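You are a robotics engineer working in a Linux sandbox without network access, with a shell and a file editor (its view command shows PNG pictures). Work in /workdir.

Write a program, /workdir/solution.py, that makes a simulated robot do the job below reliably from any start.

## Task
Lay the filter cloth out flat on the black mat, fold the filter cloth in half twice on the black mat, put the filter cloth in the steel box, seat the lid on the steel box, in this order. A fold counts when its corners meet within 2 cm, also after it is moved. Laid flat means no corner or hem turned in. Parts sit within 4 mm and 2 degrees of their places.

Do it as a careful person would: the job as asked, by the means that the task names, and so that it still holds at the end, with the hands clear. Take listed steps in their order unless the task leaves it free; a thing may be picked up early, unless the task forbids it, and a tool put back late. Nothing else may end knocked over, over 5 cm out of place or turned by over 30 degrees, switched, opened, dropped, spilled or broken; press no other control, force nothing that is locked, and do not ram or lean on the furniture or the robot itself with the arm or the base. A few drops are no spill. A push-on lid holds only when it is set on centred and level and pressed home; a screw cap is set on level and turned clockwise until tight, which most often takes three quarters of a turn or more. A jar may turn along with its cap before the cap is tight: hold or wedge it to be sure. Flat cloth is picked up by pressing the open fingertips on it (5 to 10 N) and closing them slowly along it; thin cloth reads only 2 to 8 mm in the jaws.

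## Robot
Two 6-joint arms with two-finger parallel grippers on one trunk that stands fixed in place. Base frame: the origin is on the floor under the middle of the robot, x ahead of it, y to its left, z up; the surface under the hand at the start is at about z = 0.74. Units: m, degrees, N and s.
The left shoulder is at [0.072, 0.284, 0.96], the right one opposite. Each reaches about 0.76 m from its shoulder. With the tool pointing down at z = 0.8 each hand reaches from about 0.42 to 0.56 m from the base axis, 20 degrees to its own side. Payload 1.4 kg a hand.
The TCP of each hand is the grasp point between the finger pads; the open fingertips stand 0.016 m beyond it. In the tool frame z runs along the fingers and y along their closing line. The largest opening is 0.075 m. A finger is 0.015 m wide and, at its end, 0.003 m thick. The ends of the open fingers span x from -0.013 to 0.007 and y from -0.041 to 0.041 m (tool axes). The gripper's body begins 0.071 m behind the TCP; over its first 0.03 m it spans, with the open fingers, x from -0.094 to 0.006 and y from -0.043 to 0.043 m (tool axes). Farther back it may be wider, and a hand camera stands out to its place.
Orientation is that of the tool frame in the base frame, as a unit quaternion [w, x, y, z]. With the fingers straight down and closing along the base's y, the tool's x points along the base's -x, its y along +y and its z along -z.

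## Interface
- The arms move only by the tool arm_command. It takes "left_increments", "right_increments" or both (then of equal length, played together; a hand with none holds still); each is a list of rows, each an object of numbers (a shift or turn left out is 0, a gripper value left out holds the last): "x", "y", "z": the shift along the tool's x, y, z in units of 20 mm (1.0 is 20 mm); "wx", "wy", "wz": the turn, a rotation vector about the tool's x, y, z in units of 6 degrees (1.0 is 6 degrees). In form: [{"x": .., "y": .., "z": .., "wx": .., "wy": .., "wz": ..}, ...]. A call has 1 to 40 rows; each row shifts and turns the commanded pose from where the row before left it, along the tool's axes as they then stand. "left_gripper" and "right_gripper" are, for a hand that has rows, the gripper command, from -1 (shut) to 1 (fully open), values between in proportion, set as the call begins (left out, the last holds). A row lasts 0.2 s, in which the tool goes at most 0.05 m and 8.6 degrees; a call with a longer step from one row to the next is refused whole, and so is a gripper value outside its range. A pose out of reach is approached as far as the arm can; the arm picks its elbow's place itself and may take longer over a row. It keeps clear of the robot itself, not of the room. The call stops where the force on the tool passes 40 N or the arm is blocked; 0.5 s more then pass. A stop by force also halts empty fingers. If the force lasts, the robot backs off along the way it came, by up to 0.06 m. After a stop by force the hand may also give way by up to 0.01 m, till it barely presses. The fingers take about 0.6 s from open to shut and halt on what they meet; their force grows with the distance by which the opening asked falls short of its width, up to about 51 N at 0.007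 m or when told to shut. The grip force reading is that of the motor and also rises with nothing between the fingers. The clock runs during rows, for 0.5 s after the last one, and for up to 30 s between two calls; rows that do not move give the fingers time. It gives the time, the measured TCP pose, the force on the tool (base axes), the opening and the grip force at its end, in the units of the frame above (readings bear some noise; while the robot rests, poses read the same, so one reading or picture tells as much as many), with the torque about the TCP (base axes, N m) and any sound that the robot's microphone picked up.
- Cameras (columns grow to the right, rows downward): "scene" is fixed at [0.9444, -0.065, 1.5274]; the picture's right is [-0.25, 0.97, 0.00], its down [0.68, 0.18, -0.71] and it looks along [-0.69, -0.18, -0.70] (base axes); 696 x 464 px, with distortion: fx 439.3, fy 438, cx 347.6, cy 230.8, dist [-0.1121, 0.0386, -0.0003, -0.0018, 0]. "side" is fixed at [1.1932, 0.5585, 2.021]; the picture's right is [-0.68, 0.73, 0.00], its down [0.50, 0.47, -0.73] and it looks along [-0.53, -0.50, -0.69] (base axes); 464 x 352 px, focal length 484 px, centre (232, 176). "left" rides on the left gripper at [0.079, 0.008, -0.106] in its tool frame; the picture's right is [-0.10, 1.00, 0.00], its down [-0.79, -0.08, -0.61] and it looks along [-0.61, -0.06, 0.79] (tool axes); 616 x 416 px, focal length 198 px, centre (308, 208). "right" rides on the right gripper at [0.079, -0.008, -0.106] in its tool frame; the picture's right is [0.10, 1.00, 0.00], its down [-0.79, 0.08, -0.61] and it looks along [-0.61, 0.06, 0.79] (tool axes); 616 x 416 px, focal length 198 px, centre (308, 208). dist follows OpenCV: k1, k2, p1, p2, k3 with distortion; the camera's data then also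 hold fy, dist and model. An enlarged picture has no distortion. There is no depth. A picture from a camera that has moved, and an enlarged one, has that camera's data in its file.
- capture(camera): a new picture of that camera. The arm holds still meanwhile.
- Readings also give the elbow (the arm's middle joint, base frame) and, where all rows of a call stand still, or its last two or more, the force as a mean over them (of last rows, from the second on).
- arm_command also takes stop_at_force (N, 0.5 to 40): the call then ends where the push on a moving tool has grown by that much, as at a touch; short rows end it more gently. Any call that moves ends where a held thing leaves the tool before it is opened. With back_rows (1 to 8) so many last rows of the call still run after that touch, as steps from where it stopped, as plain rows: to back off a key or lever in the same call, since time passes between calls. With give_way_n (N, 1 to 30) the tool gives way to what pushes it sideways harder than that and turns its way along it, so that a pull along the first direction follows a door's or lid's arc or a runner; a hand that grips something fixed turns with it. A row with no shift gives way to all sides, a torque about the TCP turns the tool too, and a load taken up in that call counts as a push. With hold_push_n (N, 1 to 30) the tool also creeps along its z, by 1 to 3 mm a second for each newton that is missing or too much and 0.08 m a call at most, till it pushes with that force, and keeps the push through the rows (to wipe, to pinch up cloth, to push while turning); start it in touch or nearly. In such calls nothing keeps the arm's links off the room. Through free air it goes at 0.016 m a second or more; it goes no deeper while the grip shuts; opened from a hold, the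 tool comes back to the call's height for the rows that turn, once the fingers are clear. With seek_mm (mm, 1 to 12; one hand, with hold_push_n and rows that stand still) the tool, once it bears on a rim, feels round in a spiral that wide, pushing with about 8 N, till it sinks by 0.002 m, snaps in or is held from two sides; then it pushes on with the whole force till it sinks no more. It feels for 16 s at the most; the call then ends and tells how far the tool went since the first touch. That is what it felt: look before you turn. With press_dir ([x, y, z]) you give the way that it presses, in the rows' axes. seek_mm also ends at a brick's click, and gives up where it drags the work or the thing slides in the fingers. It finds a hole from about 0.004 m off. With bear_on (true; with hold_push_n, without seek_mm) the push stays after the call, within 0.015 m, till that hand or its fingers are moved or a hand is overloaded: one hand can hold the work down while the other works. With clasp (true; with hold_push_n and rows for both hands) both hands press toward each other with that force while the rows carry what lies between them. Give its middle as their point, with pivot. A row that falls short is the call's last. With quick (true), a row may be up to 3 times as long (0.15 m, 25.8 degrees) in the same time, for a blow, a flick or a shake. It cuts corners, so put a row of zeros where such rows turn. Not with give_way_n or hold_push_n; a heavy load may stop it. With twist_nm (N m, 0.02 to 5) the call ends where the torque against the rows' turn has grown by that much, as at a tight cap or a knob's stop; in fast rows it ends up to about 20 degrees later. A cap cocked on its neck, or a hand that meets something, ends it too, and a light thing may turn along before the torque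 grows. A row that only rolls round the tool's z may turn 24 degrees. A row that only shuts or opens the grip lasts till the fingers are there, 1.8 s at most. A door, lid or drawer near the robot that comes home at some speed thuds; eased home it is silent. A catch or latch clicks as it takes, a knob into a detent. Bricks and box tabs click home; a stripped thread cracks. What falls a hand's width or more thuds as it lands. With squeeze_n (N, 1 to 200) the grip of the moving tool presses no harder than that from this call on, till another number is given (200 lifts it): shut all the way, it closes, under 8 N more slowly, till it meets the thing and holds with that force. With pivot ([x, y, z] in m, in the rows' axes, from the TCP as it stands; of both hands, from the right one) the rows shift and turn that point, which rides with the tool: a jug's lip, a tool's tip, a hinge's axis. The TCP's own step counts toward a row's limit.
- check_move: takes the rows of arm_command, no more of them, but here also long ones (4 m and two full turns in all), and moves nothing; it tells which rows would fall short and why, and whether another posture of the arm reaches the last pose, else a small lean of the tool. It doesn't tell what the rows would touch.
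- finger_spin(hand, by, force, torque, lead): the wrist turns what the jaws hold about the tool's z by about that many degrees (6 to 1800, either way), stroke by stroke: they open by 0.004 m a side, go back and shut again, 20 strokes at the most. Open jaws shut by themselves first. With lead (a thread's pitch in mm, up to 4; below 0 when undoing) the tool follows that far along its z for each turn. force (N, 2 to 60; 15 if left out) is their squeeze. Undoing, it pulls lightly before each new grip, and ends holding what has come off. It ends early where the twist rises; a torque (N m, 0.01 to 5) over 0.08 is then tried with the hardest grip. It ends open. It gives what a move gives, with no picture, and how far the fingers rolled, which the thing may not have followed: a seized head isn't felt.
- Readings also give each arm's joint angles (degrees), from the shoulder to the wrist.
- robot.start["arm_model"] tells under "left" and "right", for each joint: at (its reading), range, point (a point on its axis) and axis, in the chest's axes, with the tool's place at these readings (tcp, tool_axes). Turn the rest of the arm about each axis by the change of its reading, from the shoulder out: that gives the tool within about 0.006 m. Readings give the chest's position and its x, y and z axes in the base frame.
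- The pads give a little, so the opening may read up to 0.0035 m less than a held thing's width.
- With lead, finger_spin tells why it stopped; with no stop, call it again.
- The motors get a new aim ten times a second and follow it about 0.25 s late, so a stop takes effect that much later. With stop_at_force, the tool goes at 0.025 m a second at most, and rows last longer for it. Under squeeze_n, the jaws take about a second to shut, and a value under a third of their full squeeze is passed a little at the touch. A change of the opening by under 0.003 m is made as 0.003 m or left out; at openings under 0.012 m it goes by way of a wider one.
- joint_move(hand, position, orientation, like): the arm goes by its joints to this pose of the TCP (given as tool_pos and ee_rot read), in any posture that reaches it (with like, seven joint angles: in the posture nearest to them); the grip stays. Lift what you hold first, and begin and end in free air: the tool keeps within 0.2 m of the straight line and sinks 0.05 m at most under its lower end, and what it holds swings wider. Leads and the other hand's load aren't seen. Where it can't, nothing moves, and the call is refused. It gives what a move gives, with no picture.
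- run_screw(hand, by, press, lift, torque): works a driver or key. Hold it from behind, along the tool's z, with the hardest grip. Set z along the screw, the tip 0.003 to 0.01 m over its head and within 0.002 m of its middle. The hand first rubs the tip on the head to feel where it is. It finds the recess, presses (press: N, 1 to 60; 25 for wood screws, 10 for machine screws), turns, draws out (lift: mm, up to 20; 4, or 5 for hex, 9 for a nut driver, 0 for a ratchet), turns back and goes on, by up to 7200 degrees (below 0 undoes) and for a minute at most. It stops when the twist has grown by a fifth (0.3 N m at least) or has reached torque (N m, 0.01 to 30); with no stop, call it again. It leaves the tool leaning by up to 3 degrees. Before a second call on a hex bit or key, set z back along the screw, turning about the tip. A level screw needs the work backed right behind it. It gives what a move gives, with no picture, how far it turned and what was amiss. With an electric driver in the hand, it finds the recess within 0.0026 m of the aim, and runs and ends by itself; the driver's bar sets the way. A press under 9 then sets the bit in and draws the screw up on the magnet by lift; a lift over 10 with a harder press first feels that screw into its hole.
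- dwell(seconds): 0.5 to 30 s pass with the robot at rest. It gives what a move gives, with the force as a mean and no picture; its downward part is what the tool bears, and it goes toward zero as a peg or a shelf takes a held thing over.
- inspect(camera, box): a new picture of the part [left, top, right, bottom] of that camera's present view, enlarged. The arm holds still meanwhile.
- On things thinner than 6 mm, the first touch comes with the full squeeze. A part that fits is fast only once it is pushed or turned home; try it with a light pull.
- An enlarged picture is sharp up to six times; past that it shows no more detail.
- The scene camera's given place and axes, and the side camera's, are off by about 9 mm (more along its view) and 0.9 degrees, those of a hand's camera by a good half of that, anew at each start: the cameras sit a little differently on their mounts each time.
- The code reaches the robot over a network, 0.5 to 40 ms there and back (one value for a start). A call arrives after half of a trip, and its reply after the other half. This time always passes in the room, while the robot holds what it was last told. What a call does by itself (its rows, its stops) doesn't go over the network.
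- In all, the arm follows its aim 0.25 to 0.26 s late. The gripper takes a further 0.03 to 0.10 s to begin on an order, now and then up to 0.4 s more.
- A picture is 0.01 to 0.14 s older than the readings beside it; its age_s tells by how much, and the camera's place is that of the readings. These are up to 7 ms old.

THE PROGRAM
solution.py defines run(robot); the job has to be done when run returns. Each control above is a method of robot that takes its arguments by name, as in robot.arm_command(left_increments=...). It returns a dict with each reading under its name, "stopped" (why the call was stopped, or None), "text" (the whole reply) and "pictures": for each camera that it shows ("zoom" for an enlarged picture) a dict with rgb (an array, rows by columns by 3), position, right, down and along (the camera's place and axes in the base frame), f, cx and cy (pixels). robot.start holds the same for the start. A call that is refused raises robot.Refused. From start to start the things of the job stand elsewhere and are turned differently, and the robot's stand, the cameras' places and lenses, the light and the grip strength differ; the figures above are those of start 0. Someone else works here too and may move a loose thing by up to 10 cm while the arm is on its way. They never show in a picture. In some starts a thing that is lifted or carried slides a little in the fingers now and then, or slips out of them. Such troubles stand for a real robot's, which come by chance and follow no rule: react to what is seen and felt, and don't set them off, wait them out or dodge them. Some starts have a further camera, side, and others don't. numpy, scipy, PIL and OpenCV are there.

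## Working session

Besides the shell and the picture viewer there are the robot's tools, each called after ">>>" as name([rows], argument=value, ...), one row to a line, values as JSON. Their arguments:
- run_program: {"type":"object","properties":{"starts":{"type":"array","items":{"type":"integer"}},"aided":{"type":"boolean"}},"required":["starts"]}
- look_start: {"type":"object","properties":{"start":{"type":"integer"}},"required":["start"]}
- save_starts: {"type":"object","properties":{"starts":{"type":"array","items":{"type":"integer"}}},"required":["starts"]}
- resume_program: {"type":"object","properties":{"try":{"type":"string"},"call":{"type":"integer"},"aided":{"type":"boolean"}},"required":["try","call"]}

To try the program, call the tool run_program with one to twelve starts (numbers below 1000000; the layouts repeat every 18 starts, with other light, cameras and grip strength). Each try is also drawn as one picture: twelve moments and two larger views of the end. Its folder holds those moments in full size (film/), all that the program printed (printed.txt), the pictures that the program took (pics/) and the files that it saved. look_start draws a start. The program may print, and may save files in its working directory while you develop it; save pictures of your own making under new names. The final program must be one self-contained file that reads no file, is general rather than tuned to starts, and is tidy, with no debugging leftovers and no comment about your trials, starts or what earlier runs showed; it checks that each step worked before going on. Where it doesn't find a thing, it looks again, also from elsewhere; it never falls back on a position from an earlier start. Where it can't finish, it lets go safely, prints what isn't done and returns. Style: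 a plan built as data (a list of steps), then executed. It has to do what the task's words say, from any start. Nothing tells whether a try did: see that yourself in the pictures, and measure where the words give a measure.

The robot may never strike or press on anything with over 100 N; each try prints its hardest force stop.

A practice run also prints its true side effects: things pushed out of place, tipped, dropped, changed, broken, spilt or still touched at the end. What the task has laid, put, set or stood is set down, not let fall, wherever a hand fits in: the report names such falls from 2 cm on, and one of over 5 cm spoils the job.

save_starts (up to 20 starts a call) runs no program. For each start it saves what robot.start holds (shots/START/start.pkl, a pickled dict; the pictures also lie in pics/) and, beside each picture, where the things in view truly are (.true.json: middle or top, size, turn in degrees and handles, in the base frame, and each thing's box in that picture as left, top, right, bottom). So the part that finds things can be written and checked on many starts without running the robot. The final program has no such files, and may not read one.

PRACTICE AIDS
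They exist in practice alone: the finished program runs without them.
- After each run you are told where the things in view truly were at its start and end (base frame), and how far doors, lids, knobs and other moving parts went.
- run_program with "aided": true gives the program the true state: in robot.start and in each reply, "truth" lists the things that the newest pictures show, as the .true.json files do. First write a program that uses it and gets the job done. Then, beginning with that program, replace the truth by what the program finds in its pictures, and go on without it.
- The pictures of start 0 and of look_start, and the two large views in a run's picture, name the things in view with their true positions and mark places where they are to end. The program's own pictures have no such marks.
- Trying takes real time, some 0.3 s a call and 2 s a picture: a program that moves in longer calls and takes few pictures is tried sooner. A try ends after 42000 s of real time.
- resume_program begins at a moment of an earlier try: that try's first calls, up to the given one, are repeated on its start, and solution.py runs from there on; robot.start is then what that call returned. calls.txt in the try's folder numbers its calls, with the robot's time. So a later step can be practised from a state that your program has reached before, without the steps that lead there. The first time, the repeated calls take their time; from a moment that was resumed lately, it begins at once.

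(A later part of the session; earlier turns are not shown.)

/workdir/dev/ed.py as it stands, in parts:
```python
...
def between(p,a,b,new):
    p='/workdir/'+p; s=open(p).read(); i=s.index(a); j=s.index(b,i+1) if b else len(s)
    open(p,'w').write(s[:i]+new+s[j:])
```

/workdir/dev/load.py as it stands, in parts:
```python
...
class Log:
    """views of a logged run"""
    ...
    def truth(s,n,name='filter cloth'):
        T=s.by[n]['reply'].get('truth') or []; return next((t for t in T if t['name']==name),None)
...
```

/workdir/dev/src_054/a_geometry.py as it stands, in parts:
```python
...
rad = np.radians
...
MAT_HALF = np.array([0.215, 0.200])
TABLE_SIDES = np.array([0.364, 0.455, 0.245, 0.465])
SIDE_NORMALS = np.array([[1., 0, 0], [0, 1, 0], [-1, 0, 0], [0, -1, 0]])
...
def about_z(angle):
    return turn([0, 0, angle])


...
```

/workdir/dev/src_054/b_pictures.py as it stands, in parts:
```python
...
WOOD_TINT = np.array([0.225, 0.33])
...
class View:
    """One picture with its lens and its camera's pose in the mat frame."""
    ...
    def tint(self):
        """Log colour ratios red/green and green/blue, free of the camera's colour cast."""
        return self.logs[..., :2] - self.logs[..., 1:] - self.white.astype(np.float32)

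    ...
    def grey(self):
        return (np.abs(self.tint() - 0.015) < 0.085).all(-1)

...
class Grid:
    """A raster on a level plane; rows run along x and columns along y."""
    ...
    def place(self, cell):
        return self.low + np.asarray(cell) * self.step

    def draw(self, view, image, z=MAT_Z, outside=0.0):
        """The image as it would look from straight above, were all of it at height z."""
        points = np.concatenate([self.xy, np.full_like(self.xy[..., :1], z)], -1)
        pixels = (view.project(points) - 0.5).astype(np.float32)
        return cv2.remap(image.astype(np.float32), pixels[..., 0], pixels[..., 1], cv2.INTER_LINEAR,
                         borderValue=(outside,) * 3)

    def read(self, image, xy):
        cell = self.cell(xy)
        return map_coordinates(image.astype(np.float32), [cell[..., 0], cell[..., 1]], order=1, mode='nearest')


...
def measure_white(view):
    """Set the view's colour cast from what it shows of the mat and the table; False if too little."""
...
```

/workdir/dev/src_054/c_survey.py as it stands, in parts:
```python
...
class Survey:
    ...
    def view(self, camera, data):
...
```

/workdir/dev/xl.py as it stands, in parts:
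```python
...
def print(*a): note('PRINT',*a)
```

View /workdir/runs/054_start214/pics/000_scene.png

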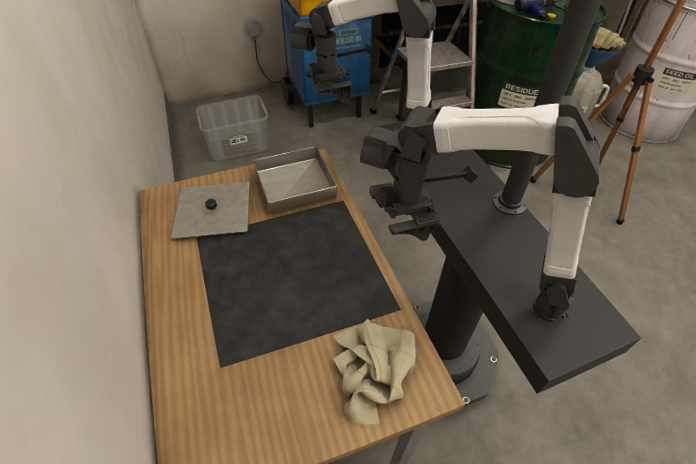

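```bash
cd /workdir; cat src/c_survey.py; cat > dev/an140.py <<'E'
exec(open('/workdir/dev/load.py').read())
from PIL import Image
import os
def fm(view):
    grid = Grid((-0.5, -1.2), (1.4, 1.0), 0.01)
    tints = grid.draw(view, view.tint(), outside=-9)[45:135, 50:180].reshape(-1, 2)
    counts, a, b = np.histogram2d(*tints.T, bins=30, range=[[0.05, 0.45], [0.15, 0.55]])
    i, j = np.unravel_index(cv2.GaussianBlur(counts, (0, 0), 1).argmax(), counts.shape)
    view.white = view.white + np.array([a[i:i + 2].mean(), b[j:j + 2].mean()]) - WOOD_TINT
    wood = view.wood()
    dark = view.grey() & (view.logs[..., 1] < np.median(view.logs[..., 1][wood]) - 0.4)
    wood, dark = grid.draw(view, wood), grid.draw(view, dark)
    best = (-np.inf,)
    for angle in rad(np.arange(-80, 81, 2.5)):
        xy = Grid((-0.62, -0.62), (0.625, 0.625), 0.01).xy @ about_z(angle)[:2, :2]
        beyond = (xy @ SIDE_NORMALS[:, :2].T - TABLE_SIDES).max(-1)
        mat = (np.abs(xy) < MAT_HALF).all(-1)
        wood_shape = ((beyond < 0) & ~mat) * 1.0 - 2.0 * mat - 1.0 * ((beyond > 0.02) & (beyond < 0.08))
        score = (cv2.matchTemplate(wood, np.float32(wood_shape), cv2.TM_CCORR)
                 + cv2.matchTemplate(dark, np.float32(mat), cv2.TM_CCORR))
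        cell = np.unravel_index(score.argmax(), score.shape)
        if score[cell] > best[0]:
            best = (score[cell], grid.place(np.array(cell) + 62), angle)
    return best,view.white
seen=set()
for d in sorted(glob.glob('/workdir/runs/*_start*'))[::-1]:
    s=int(d.split('start')[-1])
    if s in seen or not os.path.exists(d+'/pics/000_scene.json'): continue
    seen.add(s)
    out=[]
    for cam in('scene','side'):
        if not os.path.exists(f'{d}/pics/000_{cam}.json'): out.append('none'); continue
        j=json.load(open(f'{d}/pics/000_{cam}.json')); j['rgb']=np.array(Image.open(f'{d}/pics/000_{cam}.png').convert('RGB'))
        b,w=fm(View(cam,j)); out.append(f'{b[0]:.0f} {b[1]} {np.degrees(b[2]):.0f} w {w}')
    print(s,s%18,*out,sep=' | ')
E
cat runs/054_start214/pics/000_scene.json; python3 dev/an140.py > dev/an140.txt; sort -t'|' -k3 -n dev/an140.txt | head -20; wc -l dev/an140.txt; grep -c none dev/an140.txt
```

```text
# ---------------------------------------------------------------- self-calibration

FINGER_ENDS = np.array([[0.005, -0.039, 0.016], [0.005, 0.039, 0.016]])
HANDS = ('left', 'right')


def robust_fit(residuals, covariance, guess, noise):
    """Most likely parameters under a Gaussian prior round zero and heavy-tailed residuals."""
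    prior, x = np.linalg.inv(covariance), guess.copy()
    start = residuals(x)
    slopes = np.array([(residuals(x + 1e-5 * e) - start) / 1e-5 for e in np.eye(len(x))]).T
    for _ in range(8):
        error = residuals(x)
        weight = 1 / (noise ** 2 + (1.4 * error) ** 2)
        information = prior + (slopes.T * weight) @ slopes
        x = x - np.linalg.solve(information, prior @ x + (slopes.T * weight) @ error)
    return x, np.linalg.inv(information)


class Survey:
    """A Kalman estimate of how the stand, the cameras and the joints truly sit, learnt from pictures."""

    def __init__(self, start, mat_middle, mat_turn):
        stand = np.r_[-about_z(-mat_turn)[:2, :2] @ mat_middle, -mat_turn]
        camera = [0.007] * 3 + [rad(0.7)] * 3
        arm = [rad(1.5)] * 6 + [0.002] * 3 + [rad(0.8)] * 3 + [0.004] * 3 + [rad(0.5)] * 3
        parts = [('stand', stand, [0.03, 0.03, rad(3)]), ('table', TABLE_SIDES, [0.008] * 4),
                 ('scene', np.zeros(6), camera), ('side', np.zeros(6), camera),
                 ('left', np.zeros(18), arm), ('right', np.zeros(18), arm)]
        ends = np.cumsum([len(mean) for _, mean, _ in parts])
        self.part = {name: np.arange(end - len(mean), end) for (name, mean, _), end in zip(parts, ends)}
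        self.x = np.concatenate([mean for _, mean, _ in parts])
        self.covariance = np.diag(np.concatenate([spread for _, _, spread in parts]) ** 2)
        self.foot, self.mount, self.white, self.fixed = {}, {}, {}, {}
        chest = np.array(start['chest position'])
        for name in HANDS:
            model, view = start['arm_model'][name], View(name, start['pictures'][name])
            axes = Rotation.from_matrix(np.transpose(model['tool_axes'])).as_matrix()
            self.foot[name] = chest + np.r_[model['point'][0][:2], 0]
            self.mount[name] = (axes.T @ (view.read_place - chest - model['tcp']), axes.T @ view.read_axes)
            body = view.tint()[int(0.92 * len(view.rgb)):, int(view.centre[0]) - 25:int(view.centre[0]) + 25]
            self.white[name] = np.median(body.reshape(-1, 2), 0) - GRIPPER_TINT

    def stand(self, x=None):
        tx, ty, angle = (self.x if x is None else x)[self.part['stand']]
        return np.array([tx, ty, 0]), about_z(angle)

    def foot_pose(self, name, x=None):
        x = self.x if x is None else x
        shift, swing = self.stand(x)
        own = x[self.part[name]]
        return shift + swing @ (self.foot[name] + own[6:9]), swing @ turn(own[9:12])

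    def tool_pose(self, name, q, x=None):
        x = self.x if x is None else x
        foot, lean = self.foot_pose(name, x)
        tcp, axes = chain(q + x[self.part[name]][:6])[3:]
        return foot + lean @ tcp, lean @ axes

    def joints_for(self, name, tcp, axes):
        foot, lean = self.foot_pose(name)
        return solve_chain(lean.T @ (tcp - foot), lean.T @ axes) - self.x[self.part[name]][:6]

    def mount_pose(self, name, x=None):
        own = (self.x if x is None else x)[self.part[name]]
        return self.mount[name][0] + own[12:15], turn(own[15:18]) @ self.mount[name][1]

    def camera_pose(self, view, x):
        if view.q is None:
            shift, swing = self.stand(x)
            own = x[self.part[view.camera]]
            return shift + swing @ (view.read_place + own[:3]), swing @ turn(own[3:]) @ view.read_axes
        tcp, axes = self.tool_pose(view.camera, view.q, x)
        place, camera_axes = self.mount_pose(view.camera, x)
        return tcp + axes @ place, axes @ camera_axes

    def view(self, camera, data):
        view = View(camera, data)
        view.white = self.white.get(camera, np.zeros(2))
        if camera in HANDS:
            place, camera_axes = self.mount[camera]
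            axes = view.read_axes @ camera_axes.T
            view.q = solve_chain(view.read_place - axes @ place - self.foot[camera], axes)
        view.place, view.axes = self.camera_pose(view, self.x)
        return view

    def slopes(self, function, names):
        """How a function of the estimate changes with the named parts of it."""
        slopes = np.zeros((len(function(self.x)), len(self.x)))
        for i in np.concatenate([self.part[name] for name in names]):
            step = np.eye(len(self.x))[i] * 1e-5
            slopes[:, i] = (function(self.x + step) - function(self.x - step)) / 2e-5
        return slopes

    def absorb(self, slopes, before, change, after):
        """Take in that a linear function of the estimate, spread as before, proved to be change, spread as after."""
        gain = self.covariance @ slopes.T @ np.linalg.inv(before)
        self.x = self.x + gain @ change
        self.covariance = self.covariance - gain @ (before - after) @ gain.T

    def register(self, view):
        """Fit the view's pose to the sides of the mat and the table, and learn from it."""
        place, axes, table = view.place, view.axes, self.x[self.part['table']]

        def deviation(x):
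            other_place, other_axes = self.camera_pose(view, x)
            return np.r_[other_place - place, turn_vector(other_axes @ axes.T), x[self.part['table']] - table]

        def pose(change):
            return place + change[:3], turn(change[3:6]) @ axes

        slopes = self.slopes(deviation, ('stand', 'table', view.camera))
        play = [0.0002] * 3 + [rad(0.01)] * 3 if view.q is None else [0.0012] * 3 + [rad(0.2)] * 3
        before = slopes @ self.covariance @ slopes.T + np.diag(np.r_[play, [0.001] * 4] ** 2)
        spread = np.sqrt(before.diagonal())
        widest = np.clip(2.5 * view.focal[0] * (spread[:3].max() / (place[2] - MAT_Z) + spread[3:6].max()), 6, 26)
        change = np.zeros(10)
        for reach in (widest, widest / 2.5, 3):
            view.place, view.axes = pose(change)
            found = find_sides(view, round(reach), table + change[6:])
            if len(found) < 15:
                view.place, view.axes = place, axes
                return False
            side, found_at = found[:, 0].astype(int), change[6:].copy()

            def residuals(trial):
                moved = ((side >= 4) * (trial[6:] - found_at)[side % 4])[:, None] * SIDE_NORMALS[side % 4]
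                return ((view.project(found[:, 1:4] + moved, pose(trial)) - found[:, 4:6]) * found[:, 6:]).sum(1)

            change, after = robust_fit(residuals, before, change, max(reach / 5, 0.8))
        if np.median(np.abs(residuals(change))) > 0.7 or change @ np.linalg.solve(before, change) > 45:
            view.place, view.axes = place, axes
            return False
        self.absorb(slopes, before, change, after)
        view.place, view.axes = pose(change)
        return True

    def register_fingers(self, name, views):
        """Learn where a hand's camera sits from the open fingers, which stay dark in every view."""
        view = views[0]
        bright = np.max([v.logs[..., 1] for v in views], 0)

        def ends(x):
            return view.project(FINGER_ENDS, self.mount_pose(name, x)).ravel()

        seen = []
        for u, v in ends(self.x).reshape(2, 2).astype(int):
            patch = cv2.resize(np.exp(bright[v - 20:v + 40, u - 24:u + 24]), None, fx=4, fy=4,
                               interpolation=cv2.INTER_CUBIC)
            dark, light = np.percentile(patch[160:], 10), np.median(patch[:80])
            _, labels, stats, _ = cv2.connectedComponentsWithStats(np.uint8(patch < 0.55 * dark + 0.45 * light))
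            if light < 1.6 * dark or len(stats) < 2:
                return False
            rows, columns = np.nonzero(labels == 1 + stats[1:, cv2.CC_STAT_AREA].argmax())
            if rows.min() == 0:
                return False
            seen += [u - 24 + (columns[rows < rows.min() + 6].mean() + 0.5) / 4, v - 20 + rows.min() / 4 - 0.5]
        slopes, noise = self.slopes(ends, (name,)), np.eye(4) * 0.8 ** 2
        before = slopes @ self.covariance @ slopes.T
        share = before @ np.linalg.inv(before + noise)
        surprise = seen - ends(self.x)
        if surprise @ np.linalg.solve(before + noise, surprise) > 30:
            return False
        self.absorb(slopes, before, share @ surprise, before - share @ before)
        return True
{"position": [0.6242, 0.5781, 1.6072], "right": [-0.9399, 0.3413, 0.0], "down": [0.2591, 0.7136, -0.6508], "along": [-0.2221, -0.6117, -0.7592], "f": 422.0, "cx": 347.6, "cy": 230.8, "fy": 420.8, "dist": [-0.1121, 0.0386, -0.0003, -0.0018, 0], "model": "radial", "age_s": 0.035}110 | 2 | 708 [0.7  0.21] -68 w [-0.048 -0.173] | 3933 [ 0.52 -0.08] 0 w [0.032 0.04 ]
214 | 16 | 912 [0.7  0.37] -80 w [-0.128 -0.173] | 3786 [ 0.54 -0.09] 0 w [0.005 0.053]
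152 | 8 | 2959 [0.47 0.02] 0 w [-0.008  0.053] | 3769 [0.48 0.04] 0 w [-0.008  0.027]
154 | 10 | 3223 [0.41 0.02] 0 w [0.018 0.013] | 4015 [0.43 0.04] 0 w [-0.008 -0.027]
127 | 1 | 3402 [ 0.43 -0.01] 0 w [-0.035 -0.08 ] | 3306 [ 0.43 -0.07] 0 w [-0.048 -0.067]
164 | 2 | 3440 [ 0.51 -0.05] 0 w [-0.008  0.013] | 4191 [ 0.54 -0.04] 0 w [0.032 0.053]
102 | 12 | 3470 [0.47 0.02] 0 w [-0.008 -0.013] | 4068 [ 0.47 -0.03] 0 w [-0.008  0.027]
167 | 5 | 3517 [0.46 0.  ] 0 w [ 0.005 -0.053] | 3784 [ 0.48 -0.02] 0 w [-0.022  0.   ]
125 | 17 | 3530 [0.47 0.05] 0 w [ 0.005 -0.013] | 3905 [0.48 0.04] 0 w [0.005 0.013]
81 | 9 | 3557 [0.52 0.06] 0 w [-0.035 -0.08 ] | 3891 [0.53 0.04] 0 w [-0.035 -0.067]
124 | 16 | 3576 [ 0.52 -0.02] 0 w [-0.022  0.   ] | 3567 [ 0.53 -0.09] 0 w [-0.008  0.013]
219 | 3 | 3586 [ 0.54 -0.04] 0 w [0.045 0.067] | 4022 [ 0.54 -0.07] 0 w [0.032 0.027]
148 | 4 | 3678 [ 0.55 -0.05] 0 w [0.018 0.   ] | 3300 [ 0.5  -0.08] 0 w [ 0.018 -0.013]
166 | 4 | 3705 [ 0.51 -0.04] 0 w [0.058 0.04 ] | 632 [0.74 0.21] -38 w [-0.128 -0.173]
207 | 9 | 3707 [0.52 0.04] 0 w [-0.008 -0.067] | 3974 [0.56 0.05] 0 w [-0.022 -0.08 ]
77 | 5 | 3719 [ 0.51 -0.01] 0 w [0.005 0.027] | 3978 [ 0.48 -0.03] 0 w [0.018 0.   ]
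191 | 11 | 3724 [0.45 0.  ] 0 w [-0.008 -0.053] | 3903 [0.44 0.  ] 0 w [-0.035 -0.067]
220 | 4 | 3725 [ 0.54 -0.08] 0 w [0.032 0.04 ] | 3952 [ 0.52 -0.07] 0 w [0.045 0.053]
104 | 14 | 3736 [ 0.42 -0.05] 0 w [-0.088 -0.053] | 4056 [ 0.42 -0.07] 0 w [-0.008 -0.013]
216 | 0 | 3757 [ 0.34 -0.35] -45 w [ 0.018 -0.013] | 3918 [ 0.33 -0.37] -45 w [ 0.032 -0.04 ]
120 dev/an140.txt
0
```

```bash
cd /workdir; cat dev/ed.py; python3 - <<'E'
exec(open('/workdir/dev/ed.py').read())
between('src/b_pictures.py','def find_mat(view):','def measure_white(view):','''def match_mat(view, grid):
    """How well the view shows a dark mat on a wooden table at best, with the mat's middle and turn for that."""
    wood = view.wood()
    dark = view.grey() & (view.logs[..., 1] < np.median(view.logs[..., 1][wood]) - 0.4)
    wood, dark = grid.draw(view, wood), grid.draw(view, dark)
    best = (-np.inf,)
    for angle in rad(np.arange(-80, 81, 2.5)):
        xy = Grid((-0.62, -0.62), (0.625, 0.625), 0.01).xy @ about_z(angle)[:2, :2]
        beyond = (xy @ SIDE_NORMALS[:, :2].T - TABLE_SIDES).max(-1)
        mat = (np.abs(xy) < MAT_HALF).all(-1)
        wood_shape = ((beyond < 0) & ~mat) * 1.0 - 2.0 * mat - 1.0 * ((beyond > 0.02) & (beyond < 0.08))
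        score = (cv2.matchTemplate(wood, np.float32(wood_shape), cv2.TM_CCORR)
                 + cv2.matchTemplate(dark, np.float32(mat), cv2.TM_CCORR))
        cell = np.unravel_index(score.argmax(), score.shape)
        if score[cell] > best[0]:
            best = (score[cell], grid.place(np.array(cell) + 62), angle)
    return best


def find_mat(view):
    """The mat's middle and turn in the base frame; the camera's colour cast is set by the tint that proves to be wood."""
    grid = Grid((-0.5, -1.2), (1.4, 1.0), 0.01)
    tints = grid.draw(view, view.tint(), outside=-9)[45:135, 50:180].reshape(-1, 2)
    counts, a, b = np.histogram2d(*tints.T, bins=30, range=[[0.05, 0.45], [0.15, 0.55]])
    counts = cv2.GaussianBlur(counts, (0, 0), 1)
    peaks = np.argwhere((counts == cv2.dilate(counts, np.ones((5, 5)))) & (counts > 5))
    for i, j in sorted(peaks, key=lambda peak: -counts[tuple(peak)]):
        view.white = np.array([a[i:i + 2].mean(), b[j:j + 2].mean()]) - WOOD_TINT
        score, *mat = match_mat(view, grid)
        if score > 2000:
            return mat
    return None


''')
E
grep -n "def find_mat" -A3 src/b_pictures.py; grep -n "def measure_white" src/b_pictures.py
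cat > dev/an141.py <<'E'
exec(open('/workdir/dev/load.py').read())
from PIL import Image
for s in (110,214,166,152):
    d=sorted(glob.glob(f'/workdir/runs/*_start{s}'))[-1]
    for cam in('scene','side'):
        j=json.load(open(f'{d}/pics/000_{cam}.json')); j['rgb']=np.array(Image.open(f'{d}/pics/000_{cam}.png').convert('RGB'))
        v=View(cam,j); t=time.time(); print(s,cam,find_mat(v),v.white,time.time()-t)
E
python3 dev/an141.py
```

```text
def sub(p,*pairs):
    p='/workdir/'+p; s=open(p).read()
    for a,b in pairs:
        assert s.count(a)==1,(p,a,s.count(a)); s=s.replace(a,b)
    open(p,'w').write(s)
def between(p,a,b,new):
    p='/workdir/'+p; s=open(p).read(); i=s.index(a); j=s.index(b,i+1) if b else len(s)
    open(p,'w').write(s[:i]+new+s[j:])
121:def find_mat(view):
122-    """The mat's middle and turn in the base frame; the camera's colour cast is set by the tint that proves to be wood."""
123-    grid = Grid((-0.5, -1.2), (1.4, 1.0), 0.01)
124-    tints = grid.draw(view, view.tint(), outside=-9)[45:135, 50:180].reshape(-1, 2)
136:def measure_white(view):
110 scene [array([ 0.51, -0.05]), np.float64(0.0)] [0.125 0.107] 0.6065537929534912
110 side [array([ 0.52, -0.08]), np.float64(0.0)] [0.032 0.04 ] 0.2814450263977051
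214 scene [array([ 0.55, -0.04]), np.float64(0.0)] [0.032 0.067] 0.5707910060882568
214 side [array([ 0.54, -0.09]), np.float64(0.0)] [0.005 0.053] 0.2784078121185303
166 scene [array([ 0.51, -0.04]), np.float64(0.0)] [0.058 0.04 ] 0.2924361228942871
166 side [array([ 0.54, -0.07]), np.float64(0.0)] [0.045 0.067] 0.5618767738342285
152 scene [array([0.47, 0.02]), np.float64(0.0)] [-0.008  0.053] 0.2969071865081787
152 side [array([0.48, 0.04]), np.float64(0.0)] [-0.008  0.027] 0.3001883029937744
```

```bash
cd /workdir; grep -n "seat the lid" -A28 runs/054_start218/notes.txt | head -90; tail -30 runs/054_start218/printed.txt
```

```text
152:[362 417s] #### seat the lid on the box 1
153-[362 417s] knob tilt 46
154-[368 422s]    before grip | true-box [253. -16.] -16.0d z-44.0 tilt 0 | thought [ 0.2 -0.4] 0.4d z-0.7 sl[-0.1 -0.4] | seen [0.1 0.6] 0.4d z-0.2 sl[ 0.3 -0.1]
155:[371 427s] PRINT seat the lid on the box: the lid is not in the hand
156-[379 435s] == area 0.0201 open 0.260 top 0.767 [[-4, -265, 11], [-1, -267, 12], [-10, -265, 16], [-6, -259, 8]] D [4, 7, 8, 10, 10, 11]
157-[379 435s] knob [938, 909, 778, 791, 780]
158:[379 435s] #### seat the lid on the box 2
159:[379 435s] PRINT seat the lid on the box: the lid is out of reach
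160-[384 440s] == area 0.0202 open 0.260 top 0.767 [[-4, -265, 11], [-1, -267, 12], [-10, -265, 16], [-6, -259, 8]] D [4, 7, 8, 10, 10, 11]
161:[384 440s] #### seat the lid on the box 3
162:[384 440s] PRINT seat the lid on the box: the lid is out of reach
163-[389 442s] == area 0.0202 open 0.260 top 0.767 [[-4, -265, 11], [-1, -267, 12], [-10, -265, 16], [-6, -259, 8]] D [4, 7, 8, 10, 10, 11]
164:[389 442s] #### seat the lid on the box 4
165:[389 442s] PRINT seat the lid on the box: the lid is out of reach
166-[394 444s] == area 0.0202 open 0.260 top 0.767 [[-4, -265, 11], [-1, -267, 12], [-10, -265, 16], [-6, -259, 8]] D [4, 7, 8, 10, 10, 11]
167:[394 444s] #### seat the lid on the box 5
168:[394 444s] PRINT seat the lid on the box: the lid is out of reach
169-[399 446s] == area 0.0203 open 0.260 top 0.767 [[-4, -265, 11], [-1, -267, 12], [-10, -265, 16], [-6, -259, 8]] D [4, 7, 8, 10, 10, 11]
170:[399 446s] #### seat the lid on the box 6
171:[399 446s] PRINT seat the lid on the box: the lid is out of reach
172-[404 448s] == area 0.0202 open 0.260 top 0.767 [[-4, -265, 11], [-1, -267, 12], [-10, -265, 16], [-6, -259, 8]] D [4, 7, 8, 10, 10, 11]
173:[404 448s] #### seat the lid on the box 7
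174:[404 448s] PRINT seat the lid on the box: the lid is out of reach
175-[409 450s] == area 0.0203 open 0.260 top 0.767 [[-4, -265, 11], [-1, -267, 12], [-10, -265, 16], [-6, -259, 8]] D [4, 7, 8, 10, 10, 11]
176:[409 450s] #### seat the lid on the box 8
177:[409 450s] PRINT seat the lid on the box: the lid is out of reach
178-[414 452s] == area 0.0202 open 0.260 top 0.767 [[-4, -265, 11], [-1, -267, 12], [-10, -265, 16], [-6, -259, 8]] D [4, 7, 8, 10, 10, 11]
179:[414 452s] LEFT UNDONE ['seat the lid on the box']
```

```bash
cd /workdir; sed -n '362,375p' runs/054_start218/calls.txt | cut -c1-300; python3 - <<'E'
exec(open('/workdir/dev/load.py').read())
L=Log('054_start218')
for n in range(360,380):
    e=L.by[n]; r=e['reply']
    t=L.truth(n,'lid') or next((t for t in (r.get('truth') or []) if 'lid' in t['name']),None)
    print(n,e['name'],r.get('time_s'),r.get('right_tool_pos'),r.get('right_wrist_force'),r.get('right_grip_width'),r.get('stopped'), t and (t.get('middle'),t.get('top'),t.get('yaw')), [l for l in r.get('text','').split('\n') if 'sound' in l.lower()])
E
cat runs/054_start218/printed.txt | tail -5; ls runs/054_start218/film
```

```text
362 418.4 s inspect
363 422.1 s arm_command
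364 422.1 s inspect
365 422.1 s inspect
366 422.1 s capture
367 422.2 s inspect
368 422.2 s capture
369 424.7 s arm_command
370 426.4 s arm_command
371 427.4 s arm_command
372 428.3 s arm_command
373 429.8 s arm_command
374 431.4 s arm_command
375 435.1 s arm_command
360 inspect None None None None None (None, None, -106.0) []
361 inspect None None None None None (None, None, -106.0) []
362 inspect None None None None None (None, None, -106.0) []
363 arm_command 422.1 [0.6529, -0.3762, 0.8326] [-8.2, -1.2, 0.7] 0.0653 None (None, None, -106.0) []
364 inspect None None None None None (None, None, -106.0) []
365 inspect None None None None None (None, None, -106.0) []
366 capture None None None None None (None, None, -106.0) []
367 inspect None None None None None (None, None, -106.0) []
368 capture None None None None None (None, None, -106.0) []
369 arm_command 424.7 [0.6805, -0.3976, 0.7683] [-11.5, 1.5, 1.8] 0.0653 None (None, None, -106.0) []
370 arm_command 426.4 [0.6814, -0.398, 0.7694] [-12.1, 0.6, 1.1] 0.0 None (None, None, -106.0) []
371 arm_command 427.4 [0.6837, -0.3988, 0.7765] [-2.9, 1.4, -2.2] 0.0 None (None, None, -106.0) []
372 arm_command 428.3 [0.6837, -0.3989, 0.7768] [-1.2, -0.3, -1.8] 0.0 None (None, None, -106.0) []
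373 arm_command 429.8 [0.6829, -0.3991, 0.7768] [1.9, 0.4, -1.2] 0.0595 None (None, None, -106.0) []
374 arm_command 431.4 [0.6596, -0.3832, 0.8213] [10.5, -1.5, -1.6] 0.0595 None (None, None, -106.0) []
375 arm_command 435.1 [0.2792, -0.3277, 1.0843] [1.5, 2.3, 2.5] 0.0595 None (None, None, -106.0) []
376 capture None None None None None (None, None, -106.0) []
377 capture None None None None None (None, None, -106.0) []
378 inspect None None None None None (None, None, -106.0) []
379 inspect None None None None None (None, None, -106.0) []
00_0s.png
01_28s.png
02_49s.png
03_74s.png
04_97s.png
05_124s.png
06_159s.png
07_195s.png
08_256s.png
09_319s.png
10_373s.png
11_453s.png
```

```bash
cd /workdir; cat src/f_steel_vision.py; sed -n 1,60p src/a_geometry.py
```

```text
# ---------------------------------------------------------------- seeing the box and the lid

BOX_HALF, BOX_RIM = 0.1015, 0.048
LID_HALF, LID_ON_TABLE, LID_ON_BOX = 0.105, 0.008, 0.0515
KNOB_RADIUS, KNOB_MIDDLE, KNOB_TOP = 0.016, 0.018, 0.026
SEARCH_GRID = Grid((-0.38, -0.56), (0.40, 0.34), 0.003)
ACROSS_EDGE = np.arange(-0.02, 0.02001, 0.00025)


def mean_over(image, offsets):
    """For each cell of the search grid, the image's mean over these offsets from it."""
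    cells = np.int32(np.round(offsets / SEARCH_GRID.step))
    reach = np.abs(cells).max()
    kernel = np.zeros((2 * reach + 1,) * 2, np.float32)
    np.add.at(kernel, tuple((cells + reach).T), 1 / len(cells))
    return cv2.filter2D(image, -1, kernel, borderType=cv2.BORDER_CONSTANT)


def edge_field(views, height):
    """The edges that the views show at this height, as strength times the phase of twice their normal's heading."""
    total, weight = 0, 0.2
    for view in views:
        image = SEARCH_GRID.draw(view, view.logs, MAT_Z + height)
        usable = cv2.erode(np.float32(SEARCH_GRID.draw(view, ~view.hidden, MAT_Z + height) > 0.99), disc(1))
        slope = (cv2.Sobel(image, -1, 0, 1) + 1j * cv2.Sobel(image, -1, 1, 0)) / 4
        field = (slope ** 2).mean(-1)
        total = total + usable * np.clip((np.sqrt(np.abs(field)) - 0.1) / 0.15, 0, 1) * np.exp(1j * np.angle(field))
        weight = weight + usable
    return np.complex64(total / weight)


def search_square(views, half, height, yaws, bonus):
    """The square whose four sides best fit the edges in the views, with a bonus by place; and its score."""
    field, best = edge_field(views, height), (-np.inf,)
    along = np.linspace(-0.85, 0.85, 60)[:, None] * half
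    for yaw in yaws:
        score = bonus
        for normal in (direction(yaw), direction(yaw + np.pi / 2)):
            edges = np.maximum((field * np.exp(-2j * heading(normal))).real, 0).astype(np.float32)
            lines = np.sqrt(np.maximum(mean_over(edges, along * left_of(normal)), 0))
            shift = np.int32(np.round(half * normal / SEARCH_GRID.step))
            score = score + np.roll(lines, shift, (0, 1)) + np.roll(lines, -shift, (0, 1))
        cell = np.unravel_index(score.argmax(), score.shape)
        best = max(best, (score[cell], yaw, *SEARCH_GRID.place(cell)))
    return Square(best[2:], best[1], half, height), best[0]


def knob_likeness(views, height):
    """For each place, how much it looks like a black knob with a grey plate all round it at this height."""
    ring = np.array([radius * direction(angle) for angle in np.arange(0, 6.2, 0.21) for radius in (0.06, 0.085)])
    total, weight = 0, 0.2
    for view in views:
        shown = SEARCH_GRID.draw(view, ~view.hidden, MAT_Z + height) > 0.99
        light, grey = (np.where(shown, SEARCH_GRID.draw(view, image, MAT_Z + height), unseen)
                       for image, unseen in ((view.logs[..., 1], 5.5), (view.grey(), 1.0)))
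        plate = np.min([mean_over(light, sector) for sector in np.split(ring, 6)], 0)
        z = MAT_Z + height + KNOB_MIDDLE
        knob = cv2.blur(SEARCH_GRID.draw(view, view.logs[..., 1], z), (5, 5))
        usable = SEARCH_GRID.draw(view, ~view.hidden, z) > 0.99
        total = total + usable * mean_over(grey, ring) * np.clip((plate - knob) / 0.7, 0, 1)
        weight = weight + usable
    return total / weight


def side_profiles(view, square):
    """For each stretch of the square's sides that the view shows: its side and middle, the colours across it,
    the width of a pixel there, and how far outward it would seem to lie for each metre that it lay higher."""
    for side in range(4):
        normal = direction(square.yaw + side * np.pi / 2)
        for place in np.linspace(-0.68, 0.68, 5) * square.half:
            along = place + np.linspace(-0.014, 0.014, 9)[:, None, None]
            points = square.top(square.middle + along * left_of(normal) + (square.half + ACROSS_EDGE)[:, None] * normal)
            pixels, spot = view.project(points), points[4, len(ACROSS_EDGE) // 2]
            middle = pixels[:, len(ACROSS_EDGE) // 2]
            if view.inside(middle, 4).all() and not view.hidden[tuple(np.int32(middle).T[::-1])].any():
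                colours = np.stack([view.sample(view.logs[..., c], pixels).mean(0) for c in range(3)], -1)
                span = abs(left_of(unit(middle[-1] - middle[0])) @ (pixels[4, -1] - pixels[4, 0]))
                ray = spot - view.place
                yield side, spot[:2], colours, np.ptp(ACROSS_EDGE) / span, ray[:2] @ normal / -ray[2]


def rim_brightness(colours, pixel):
    """How much brighter each offset is than both its neighbourhoods."""
    light, gap = colours[:, 2], int(max(0.0025, 2.2 * pixel) / 0.00025)
    light = gaussian_filter1d(light, 2)
    return light - np.maximum(np.roll(light, gap), np.roll(light, -gap))


def rim_offset(colours, pixel, reach):
    brightness = rim_brightness(colours, pixel) * (np.abs(ACROSS_EDGE) < reach)
    return ACROSS_EDGE[brightness.argmax()] if brightness.max() > 0.06 else None


def plate_offset(colours, pixel, reach):
    """The first sharp change of colour on the way out from a plain plate."""
    gap = int(max(0.0005, pixel) / 0.00025)
    change = norm(np.roll(colours, -gap, 0) - np.roll(colours, gap, 0), axis=1) * (np.abs(ACROSS_EDGE) < reach)
    peaks = (change > max(0.4 * change.max(), 0.12)) & (change >= np.roll(change, -1))
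    return ACROSS_EDGE[peaks.argmax()] if peaks.any() else None


def fit_square(views, square, offset_in, play=0.0005):
    """The square moved onto the edges that the views show near its sides, its top free by so much; else None."""
    freedom = np.diag([0.02, 0.02, 0.2, 0.0007, play, 4 * play, 4 * play]) ** 2
    for reach in (0.011, 0.005):
        found = [(side, *(spot - square.middle), offset_in(colours, pixel, reach), pixel, shift)
                 for view in views for side, spot, colours, pixel, shift in side_profiles(view, square)]
        count, found = len(found), np.array([row for row in found if row[3] is not None]).reshape(-1, 6)
        side, x, y, offset, pixel, shift = found.T
        if len(set(side % 2)) < 2 or len(found) < 6:
            return None
        normal, noise = direction(square.yaw + side * np.pi / 2), 0.0005 + pixel / 2
        slopes = np.c_[normal.T, x * normal[1] - y * normal[0], np.ones(len(side)), shift, shift * x, shift * y]
        change = robust_fit(lambda trial: (slopes @ trial - offset) / noise, freedom, np.zeros(7), 1.0)[0]
        square = Square(square.middle + change[:2], square.yaw + change[2], square.half, square.height + change[4],
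                        square.slope + change[5:])
    fits = np.abs(slopes @ change - offset) < 2 * noise
    return square if fits.sum() > 0.5 * count else None


def fit_lid(views, lid):
    return fit_square(views, lid, plate_offset, 0.006)


def fit_box(views, box):
    return fit_square(views, Square(box.middle, box.yaw, BOX_HALF, BOX_RIM), rim_offset)


def find_lid(views, box):
    """The lid on the table or on the box; where it lies askew on the box, a square of no size under its knob."""
    heights = np.linspace(LID_ON_TABLE, LID_ON_BOX, 5)
    on_table = (SEARCH_GRID.xy @ SIDE_NORMALS[:, :2].T < TABLE_SIDES - 0.04).all(-1)
    maps = np.array([knob_likeness(views, height) * on_table for height in heights])
    note('knob', maps.max((1, 2)))
    found = []
    for height, likeness in zip(heights[[0, -1]], maps[[0, -1]]):
        near = cv2.dilate(np.uint8(likeness > max(0.75 * maps.max(), 0.35)), disc(4))
        found.append((*search_square(views, LID_HALF, height, rad(np.arange(0, 90, 3)), 2.0 * near), near))
    for square, _, near in sorted(found, key=lambda row: -row[1]):
        lid = fit_lid(views, square)
        if lid and SEARCH_GRID.read(near, lid.middle[None])[0] > 0.5:
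            return lid
    maps = maps * (box.outside(SEARCH_GRID.xy) < 0.03 if box else 0)
    level, *cell = np.argwhere(maps > max(0.9 * maps.max(), 0.5)).T
    return Square(SEARCH_GRID.place(np.median(cell, 1)), 0.0, 0.0, heights[level].mean()) if len(level) else None


def find_box(views, lid):
    """The open box, which does not stand where the lid lies."""
    taken = np.float32(norm(SEARCH_GRID.xy - lid.middle, axis=-1) < LID_HALF) if lid else 0
    square, score = search_square(views, BOX_HALF, BOX_RIM, rad(np.arange(-45, 45, 3)), -2 * taken)
    note('box score', float(score))
    return fit_box(views, square) if score > 2.6 else None


def rim_shows(view, lid):
    """Whether a view from above shows the box's bright rim outside some side of the lid."""
    ridges = [[], [], [], []]
    for side, _, colours, pixel, _ in side_profiles(view, lid):
        grey = colours[:, 0] - colours[:, 1] - view.white[0] < 0.13
        ridges[side].append((rim_brightness(colours, pixel) * grey * (np.abs(ACROSS_EDGE - 0.01) < 0.0075)).max())
    note('   ridges', *[float(np.median(side)) if len(side) > 2 else None for side in ridges])
    return any(len(side) > 2 and np.median(side) > 0.25 for side in ridges)


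def hide(views, lid):
    """Mark in the views what the lid covers."""
    for view in views:
        outline = view.project(lid.top(Square(lid.middle, lid.yaw, lid.half + 0.005).corners()))
        view.hidden = cv2.fillConvexPoly(np.uint8(view.hidden), np.int32(outline), 1) > 0
    return views
"""Spread a filter cloth on the mat, fold it twice, box it and seat the lid.

Lengths are in metres and angles in radians. Places are held in the mat frame:
the origin is on the floor under the mat's middle, x points to the wall, y to the left.
"""
import re
from collections import Counter, namedtuple
from contextlib import suppress
from functools import cached_property
from itertools import permutations

import cv2
import numpy as np
from scipy.interpolate import interp1d
from scipy.ndimage import gaussian_filter1d, map_coordinates, minimum_filter1d
from scipy.optimize import least_squares
from scipy.spatial.transform import Rotation

rad = np.radians
norm = np.linalg.norm

MAT_Z = 0.742
MAT_HALF = np.array([0.215, 0.200])
TABLE_SIDES = np.array([0.364, 0.455, 0.245, 0.465])
SIDE_NORMALS = np.array([[1., 0, 0], [0, 1, 0], [-1, 0, 0], [0, -1, 0]])
UP = np.array([0., 0, 1])


class Failed(Exception):
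    """A step cannot be finished."""


class Spoilt(Failed):
    """A step has failed in a way that leaves the folds in doubt."""


# ---------------------------------------------------------------- geometry

def turn(vector):
    return cv2.Rodrigues(np.asarray(vector, float))[0]


def turn_vector(matrix):
    return Rotation.from_matrix(matrix).as_rotvec()


def about_z(angle):
    return turn([0, 0, angle])


def unit(vector):
    vector = np.asarray(vector, float)
    return vector / np.maximum(norm(vector, axis=-1, keepdims=True), 1e-12)


def heading(vector):
    return np.arctan2(vector[1], vector[0])


def direction(angle):
```

```bash
cd /workdir; cat dev/an122.py; python3 dev/an122.py 052 053 054 2>&1 | tail -50; cat dev/an133.py; python3 dev/an133.py 053 054 | tail -70
```

```text
import sys; sys.path.insert(0,'dev'); from an121 import *
f=lambda v:','.join('%d'%round(x) for x in v)
for r in f2s(sys.argv[1:]):
    F=r['F1']*r['s']; B0=F[:2,:2].mean(0); P=r['F2']*r['s']; H=r['held']
    print(r['run'][:3],r['run'][9:],'%+d'%r['hem'],'pic',r['pic'],'g-B',f(r['goal']-B0),'t-g',f(r['tip'][:2]-r['goal']),'tz',f(r['tip'][2:]),'t2-g',f(r['tip2'][:2]-r['goal2']),'h-t',f(H[2:].mean(0)-r['tip']),'rel',f((P-H)[2:].mean(0)),'B',f(P[:2,:2].mean(0)-B0),'w',r['w'],'tot',f(P[2:,:2].mean(0)-P[:2,:2].mean(0)))
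053 199 +1 pic 356 g-B 4,-10 t-g 2,-8 tz 24 t2-g 0,6 h-t 7,8,2 rel -12,10,-6 B -5,5 w 25 tot 6,-4
053 200 +1 pic 628 g-B 2,-16 t-g -1,-1 tz 14 t2-g 0,1 h-t 7,7,0 rel -13,8,4 B 2,0 w 25 tot -6,-1
053 201 +1 pic 282 g-B 6,-22 t-g 1,-3 tz 18 t2-g -1,4 h-t 2,11,6 rel -8,8,-14 B 4,0 w 29 tot -3,-6
053 202 -1 pic 316 g-B 14,-14 t-g 1,-5 tz 20 t2-g -4,4 h-t 0,12,6 rel -8,9,-12 B 4,2 w 25 tot 4,0
053 203 -1 pic 237 g-B 2,-12 t-g 4,-5 tz 21 t2-g -2,6 h-t 1,10,10 rel -11,12,-22 B 3,2 w 25 tot -8,4
053 205 -1 pic 235 g-B 10,-21 t-g -1,-1 tz 17 t2-g -4,0 h-t 0,12,8 rel -10,6,-14 B 2,0 w 21 tot -3,-4
053 206 -1 pic 409 g-B 12,-15 t-g 0,0 tz 15 t2-g 0,3 h-t -6,14,14 rel -4,10,-24 B 1,0 w 25 tot 0,8
053 207 -1 pic 467 g-B 2,-8 t-g 3,-1 tz 17 t2-g -1,2 h-t 4,11,11 rel -10,4,-12 B 2,4 w 19 tot -2,3
053 208 -1 pic 590 g-B 6,-17 t-g 1,0 tz 16 t2-g -2,-3 h-t -2,12,9 rel -13,12,-18 B 0,2 w 26 tot -7,5
053 209 +1 pic 322 g-B 6,-13 t-g 3,-2 tz 19 t2-g -3,0 h-t -5,6,6 rel -8,6,-16 B 4,-2 w 25 tot -8,-1
053 210 -1 pic 440 g-B 10,-12 t-g 2,-1 tz 17 t2-g 1,3 h-t 6,14,10 rel -8,8,-20 B 0,2 w 20 tot 10,8
054 211 -1 pic 212 g-B 7,-14 t-g -2,-2 tz 15 t2-g -2,0 h-t 6,7,4 rel -10,4,-6 B 3,2 w 27 tot -2,-8
054 212 +1 pic 264 g-B 5,-19 t-g 1,-1 tz 16 t2-g 0,1 h-t 2,8,2 rel -6,6,-6 B 2,1 w 24 tot 0,-8
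054 213 +1 pic 196 g-B 8,-12 t-g 2,-1 tz 16 t2-g -2,1 h-t 4,10,6 rel -15,6,-16 B 4,3 w 22 tot -5,0
054 215 -1 pic 194 g-B 8,-14 t-g 0,-4 tz 18 t2-g -1,4 h-t -2,10,10 rel -26,-3,-25 B 2,0 w 24 tot -22,-10
054 217 +1 pic 290 g-B 8,-12 t-g -2,-1 tz 15 t2-g -3,1 h-t 6,8,4 rel -4,10,-4 B 0,6 w 26 tot 8,0
054 218 +1 pic 327 g-B 8,-17 t-g 1,1 tz 15 t2-g 2,2 h-t 4,17,9 rel -13,4,-19 B 1,2 w 22 tot -2,4
054 219 +1 pic 459 g-B 8,-14 t-g -2,-11 tz 26 t2-g -8,7 h-t 1,5,3 rel -14,6,-19 B 1,1 w 21 tot -8,-16
054 220 +1 pic 209 g-B 7,-12 t-g -1,-1 tz 16 t2-g -3,4 h-t 6,9,4 rel -11,5,-8 B -2,1 w 24 tot 2,0
054 221 +1 pic 363 g-B 7,-12 t-g -1,-1 tz 16 t2-g -4,3 h-t 0,6,6 rel -13,0,-12 B 1,4 w 23 tot -8,-11
054 222 -1 pic 277 g-B 6,-14 t-g 0,-1 tz 17 t2-g -2,3 h-t 4,8,4 rel -5,6,-18 B 23,-15 w 22 tot -18,15
# F2 aim error at the loose corner against success and flap error
import sys,re,glob,numpy as np
sys.path.insert(0,'/workdir/dev'); from an120 import folds,spread
np.set_printoptions(linewidth=220,precision=0,suppress=True)
A=[]
for r in folds(sys.argv[1:]):
    if 'F1' not in r: continue
    L=open(f"/workdir/runs/{r['run']}/notes.txt").read().split('\n'); n=int(r['F1n'].split()[0])
    k=next((i for i,l in enumerate(L) if 'in half again' in l and '####' in l and int(l[1:].split()[0])>=n),None)
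    if k is None: continue
    e=next(i for i,l in enumerate(L) if i>k and '== area' in l) if any('== area' in l for l in L[k:]) else len(L)
    pr=[l for l in L[k:e] if '] press' in l]
    if not pr: continue
    h='l' if r['hem']>0 else 'r'; m=re.search(f'press {h} '+r'\[ *(\S+) +(\S+)\] in \S+ face \S+ tilt (\d+) z\S+ off (\S+),(\S+)',pr[0]); s=np.array([1,r['hem']])
    aim=np.array([float(m[1]),float(m[2])]); C=r['F1']
    ok=len(pr)==1 and not any('PRINT' in l for l in L[k:e]); fl=None
    if ok and 'F2' in r: P=r['F2'][:,:2]*s; fl=P[2:].mean(0)-P[:2].mean(0); A.append(np.r_[(aim-C[2:,:2].mean(0))*s,C[2,2],fl,float(m[4]),float(m[5])*r['hem']])
    print(r['run'],r['hem'],'aim-FB',(aim-C[3,:2])*s,'FT-FB',(C[2]-C[3])[:2]*s,'z',C[2:,2],'tilt',m[3],'off',m[4],m[5],'tries',len(pr),'OK' if ok else 'FAIL '+' '.join(l.split(': ')[-1] for l in L[k:e] if 'PRINT' in l),fl)
A=np.array(A); np.set_printoptions(precision=2); print(A.mean(0),A.std(0)); print(np.corrcoef(A.T))
053_start199 1 aim-FB [ 1. -2.] FT-FB [-4. -2.] z [3. 1.] tilt 34 off 0 -3 tries 1 OK [ 6. -4.]
053_start200 1 aim-FB [-1.  0.] FT-FB [-12.  -6.] z [3. 1.] tilt 38 off 2 -5 tries 1 OK [-6. -1.]
053_start201 1 aim-FB [0. 0.] FT-FB [-10.  -3.] z [9. 1.] tilt 38 off 0 -4 tries 1 OK [-3. -6.]
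053_start202 -1 aim-FB [ 4. -3.] FT-FB [-2. -0.] z [10.  9.] tilt 38 off -4 2 tries 1 OK [4. 0.]
053_start203 -1 aim-FB [ 1. -3.] FT-FB [-6. -8.] z [3. 2.] tilt 34 off 3 3 tries 1 OK [-8.  4.]
053_start204 -1 aim-FB [ 17. -10.] FT-FB [-2. -6.] z [18.  3.] tilt 42 off 3 3 tries 3 FAIL the corners cannot be taken None
053_start205 -1 aim-FB [ 0. -1.] FT-FB [-4. -1.] z [4. 2.] tilt 36 off 2 5 tries 1 OK [-3. -4.]
053_start206 -1 aim-FB [ 2. -5.] FT-FB [-2. -0.] z [10.  3.] tilt 38 off 1 4 tries 1 OK [0. 8.]
053_start207 -1 aim-FB [ 1. -2.] FT-FB [0. 1.] z [2. 1.] tilt 42 off 0 5 tries 1 OK [-2.  3.]
053_start208 -1 aim-FB [-1. -2.] FT-FB [-11. -13.] z [13.  1.] tilt 38 off 1 4 tries 1 OK [-7.  5.]
053_start209 1 aim-FB [1. 1.] FT-FB [ 2. -9.] z [4. 5.] tilt 36 off 3 -4 tries 1 OK [-8. -1.]
053_start210 -1 aim-FB [ 4. -5.] FT-FB [-13.  -9.] z [11.  7.] tilt 34 off -4 3 tries 1 OK [10.  8.]
054_start211 -1 aim-FB [1. 1.] FT-FB [-4. -0.] z [5. 3.] tilt 28 off 2 4 tries 1 OK [-2. -8.]
054_start212 1 aim-FB [1. 1.] FT-FB [-4.  2.] z [1. 1.] tilt 32 off 1 -6 tries 1 OK [-0. -8.]
054_start213 1 aim-FB [1. 0.] FT-FB [-10. -10.] z [13.  1.] tilt 32 off -2 -5 tries 1 OK [-5. -0.]
054_start215 -1 aim-FB [ 2. -0.] FT-FB [-3. -2.] z [9. 3.] tilt 38 off -0 4 tries 1 OK [-22. -10.]
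054_start217 1 aim-FB [0. 0.] FT-FB [-4. -2.] z [3. 1.] tilt 32 off 3 -2 tries 1 OK [8. 0.]
054_start218 1 aim-FB [3. 6.] FT-FB [-6. -4.] z [19.  1.] tilt 38 off 0 -4 tries 2 FAIL  None
054_start219 1 aim-FB [ 3. 10.] FT-FB [-6. 10.] z [3. 7.] tilt 38 off 1 -7 tries 1 OK [ -8. -16.]
054_start220 1 aim-FB [ 3. -2.] FT-FB [-2. -1.] z [7. 1.] tilt 36 off 0 -4 tries 1 OK [ 2. -0.]
054_start221 1 aim-FB [1. 1.] FT-FB [-1.  1.] z [4. 3.] tilt 32 off 2 -7 tries 1 OK [ -8. -11.]
054_start222 -1 aim-FB [ 6. -4.] FT-FB [-7. -8.] z [17.  1.] tilt 38 off 4 4 tries 2 FAIL  None
054_start222 -1 aim-FB [ 3. -4.] FT-FB [-7. -8.] z [12.  6.] tilt 38 off -0 4 tries 1 OK [-51.  28.]
[ 3.92  0.75  6.45 -5.2  -0.72  0.55 -4.25] [ 2.27  2.73  3.9  12.58  8.85  1.96  1.34]
[[ 1.    0.08  0.58 -0.08  0.32 -0.67  0.14]
 [ 0.08  1.    0.01 -0.2  -0.26  0.29 -0.31]
 [ 0.58  0.01  1.   -0.28  0.49 -0.6   0.29]
 [-0.08 -0.2  -0.28  1.   -0.44 -0.14  0.21]
 [ 0.32 -0.26  0.49 -0.44  1.   -0.21  0.43]
 [-0.67  0.29 -0.6  -0.14 -0.21  1.   -0.25]
 [ 0.14 -0.31  0.29  0.21  0.43 -0.25  1.  ]]
```

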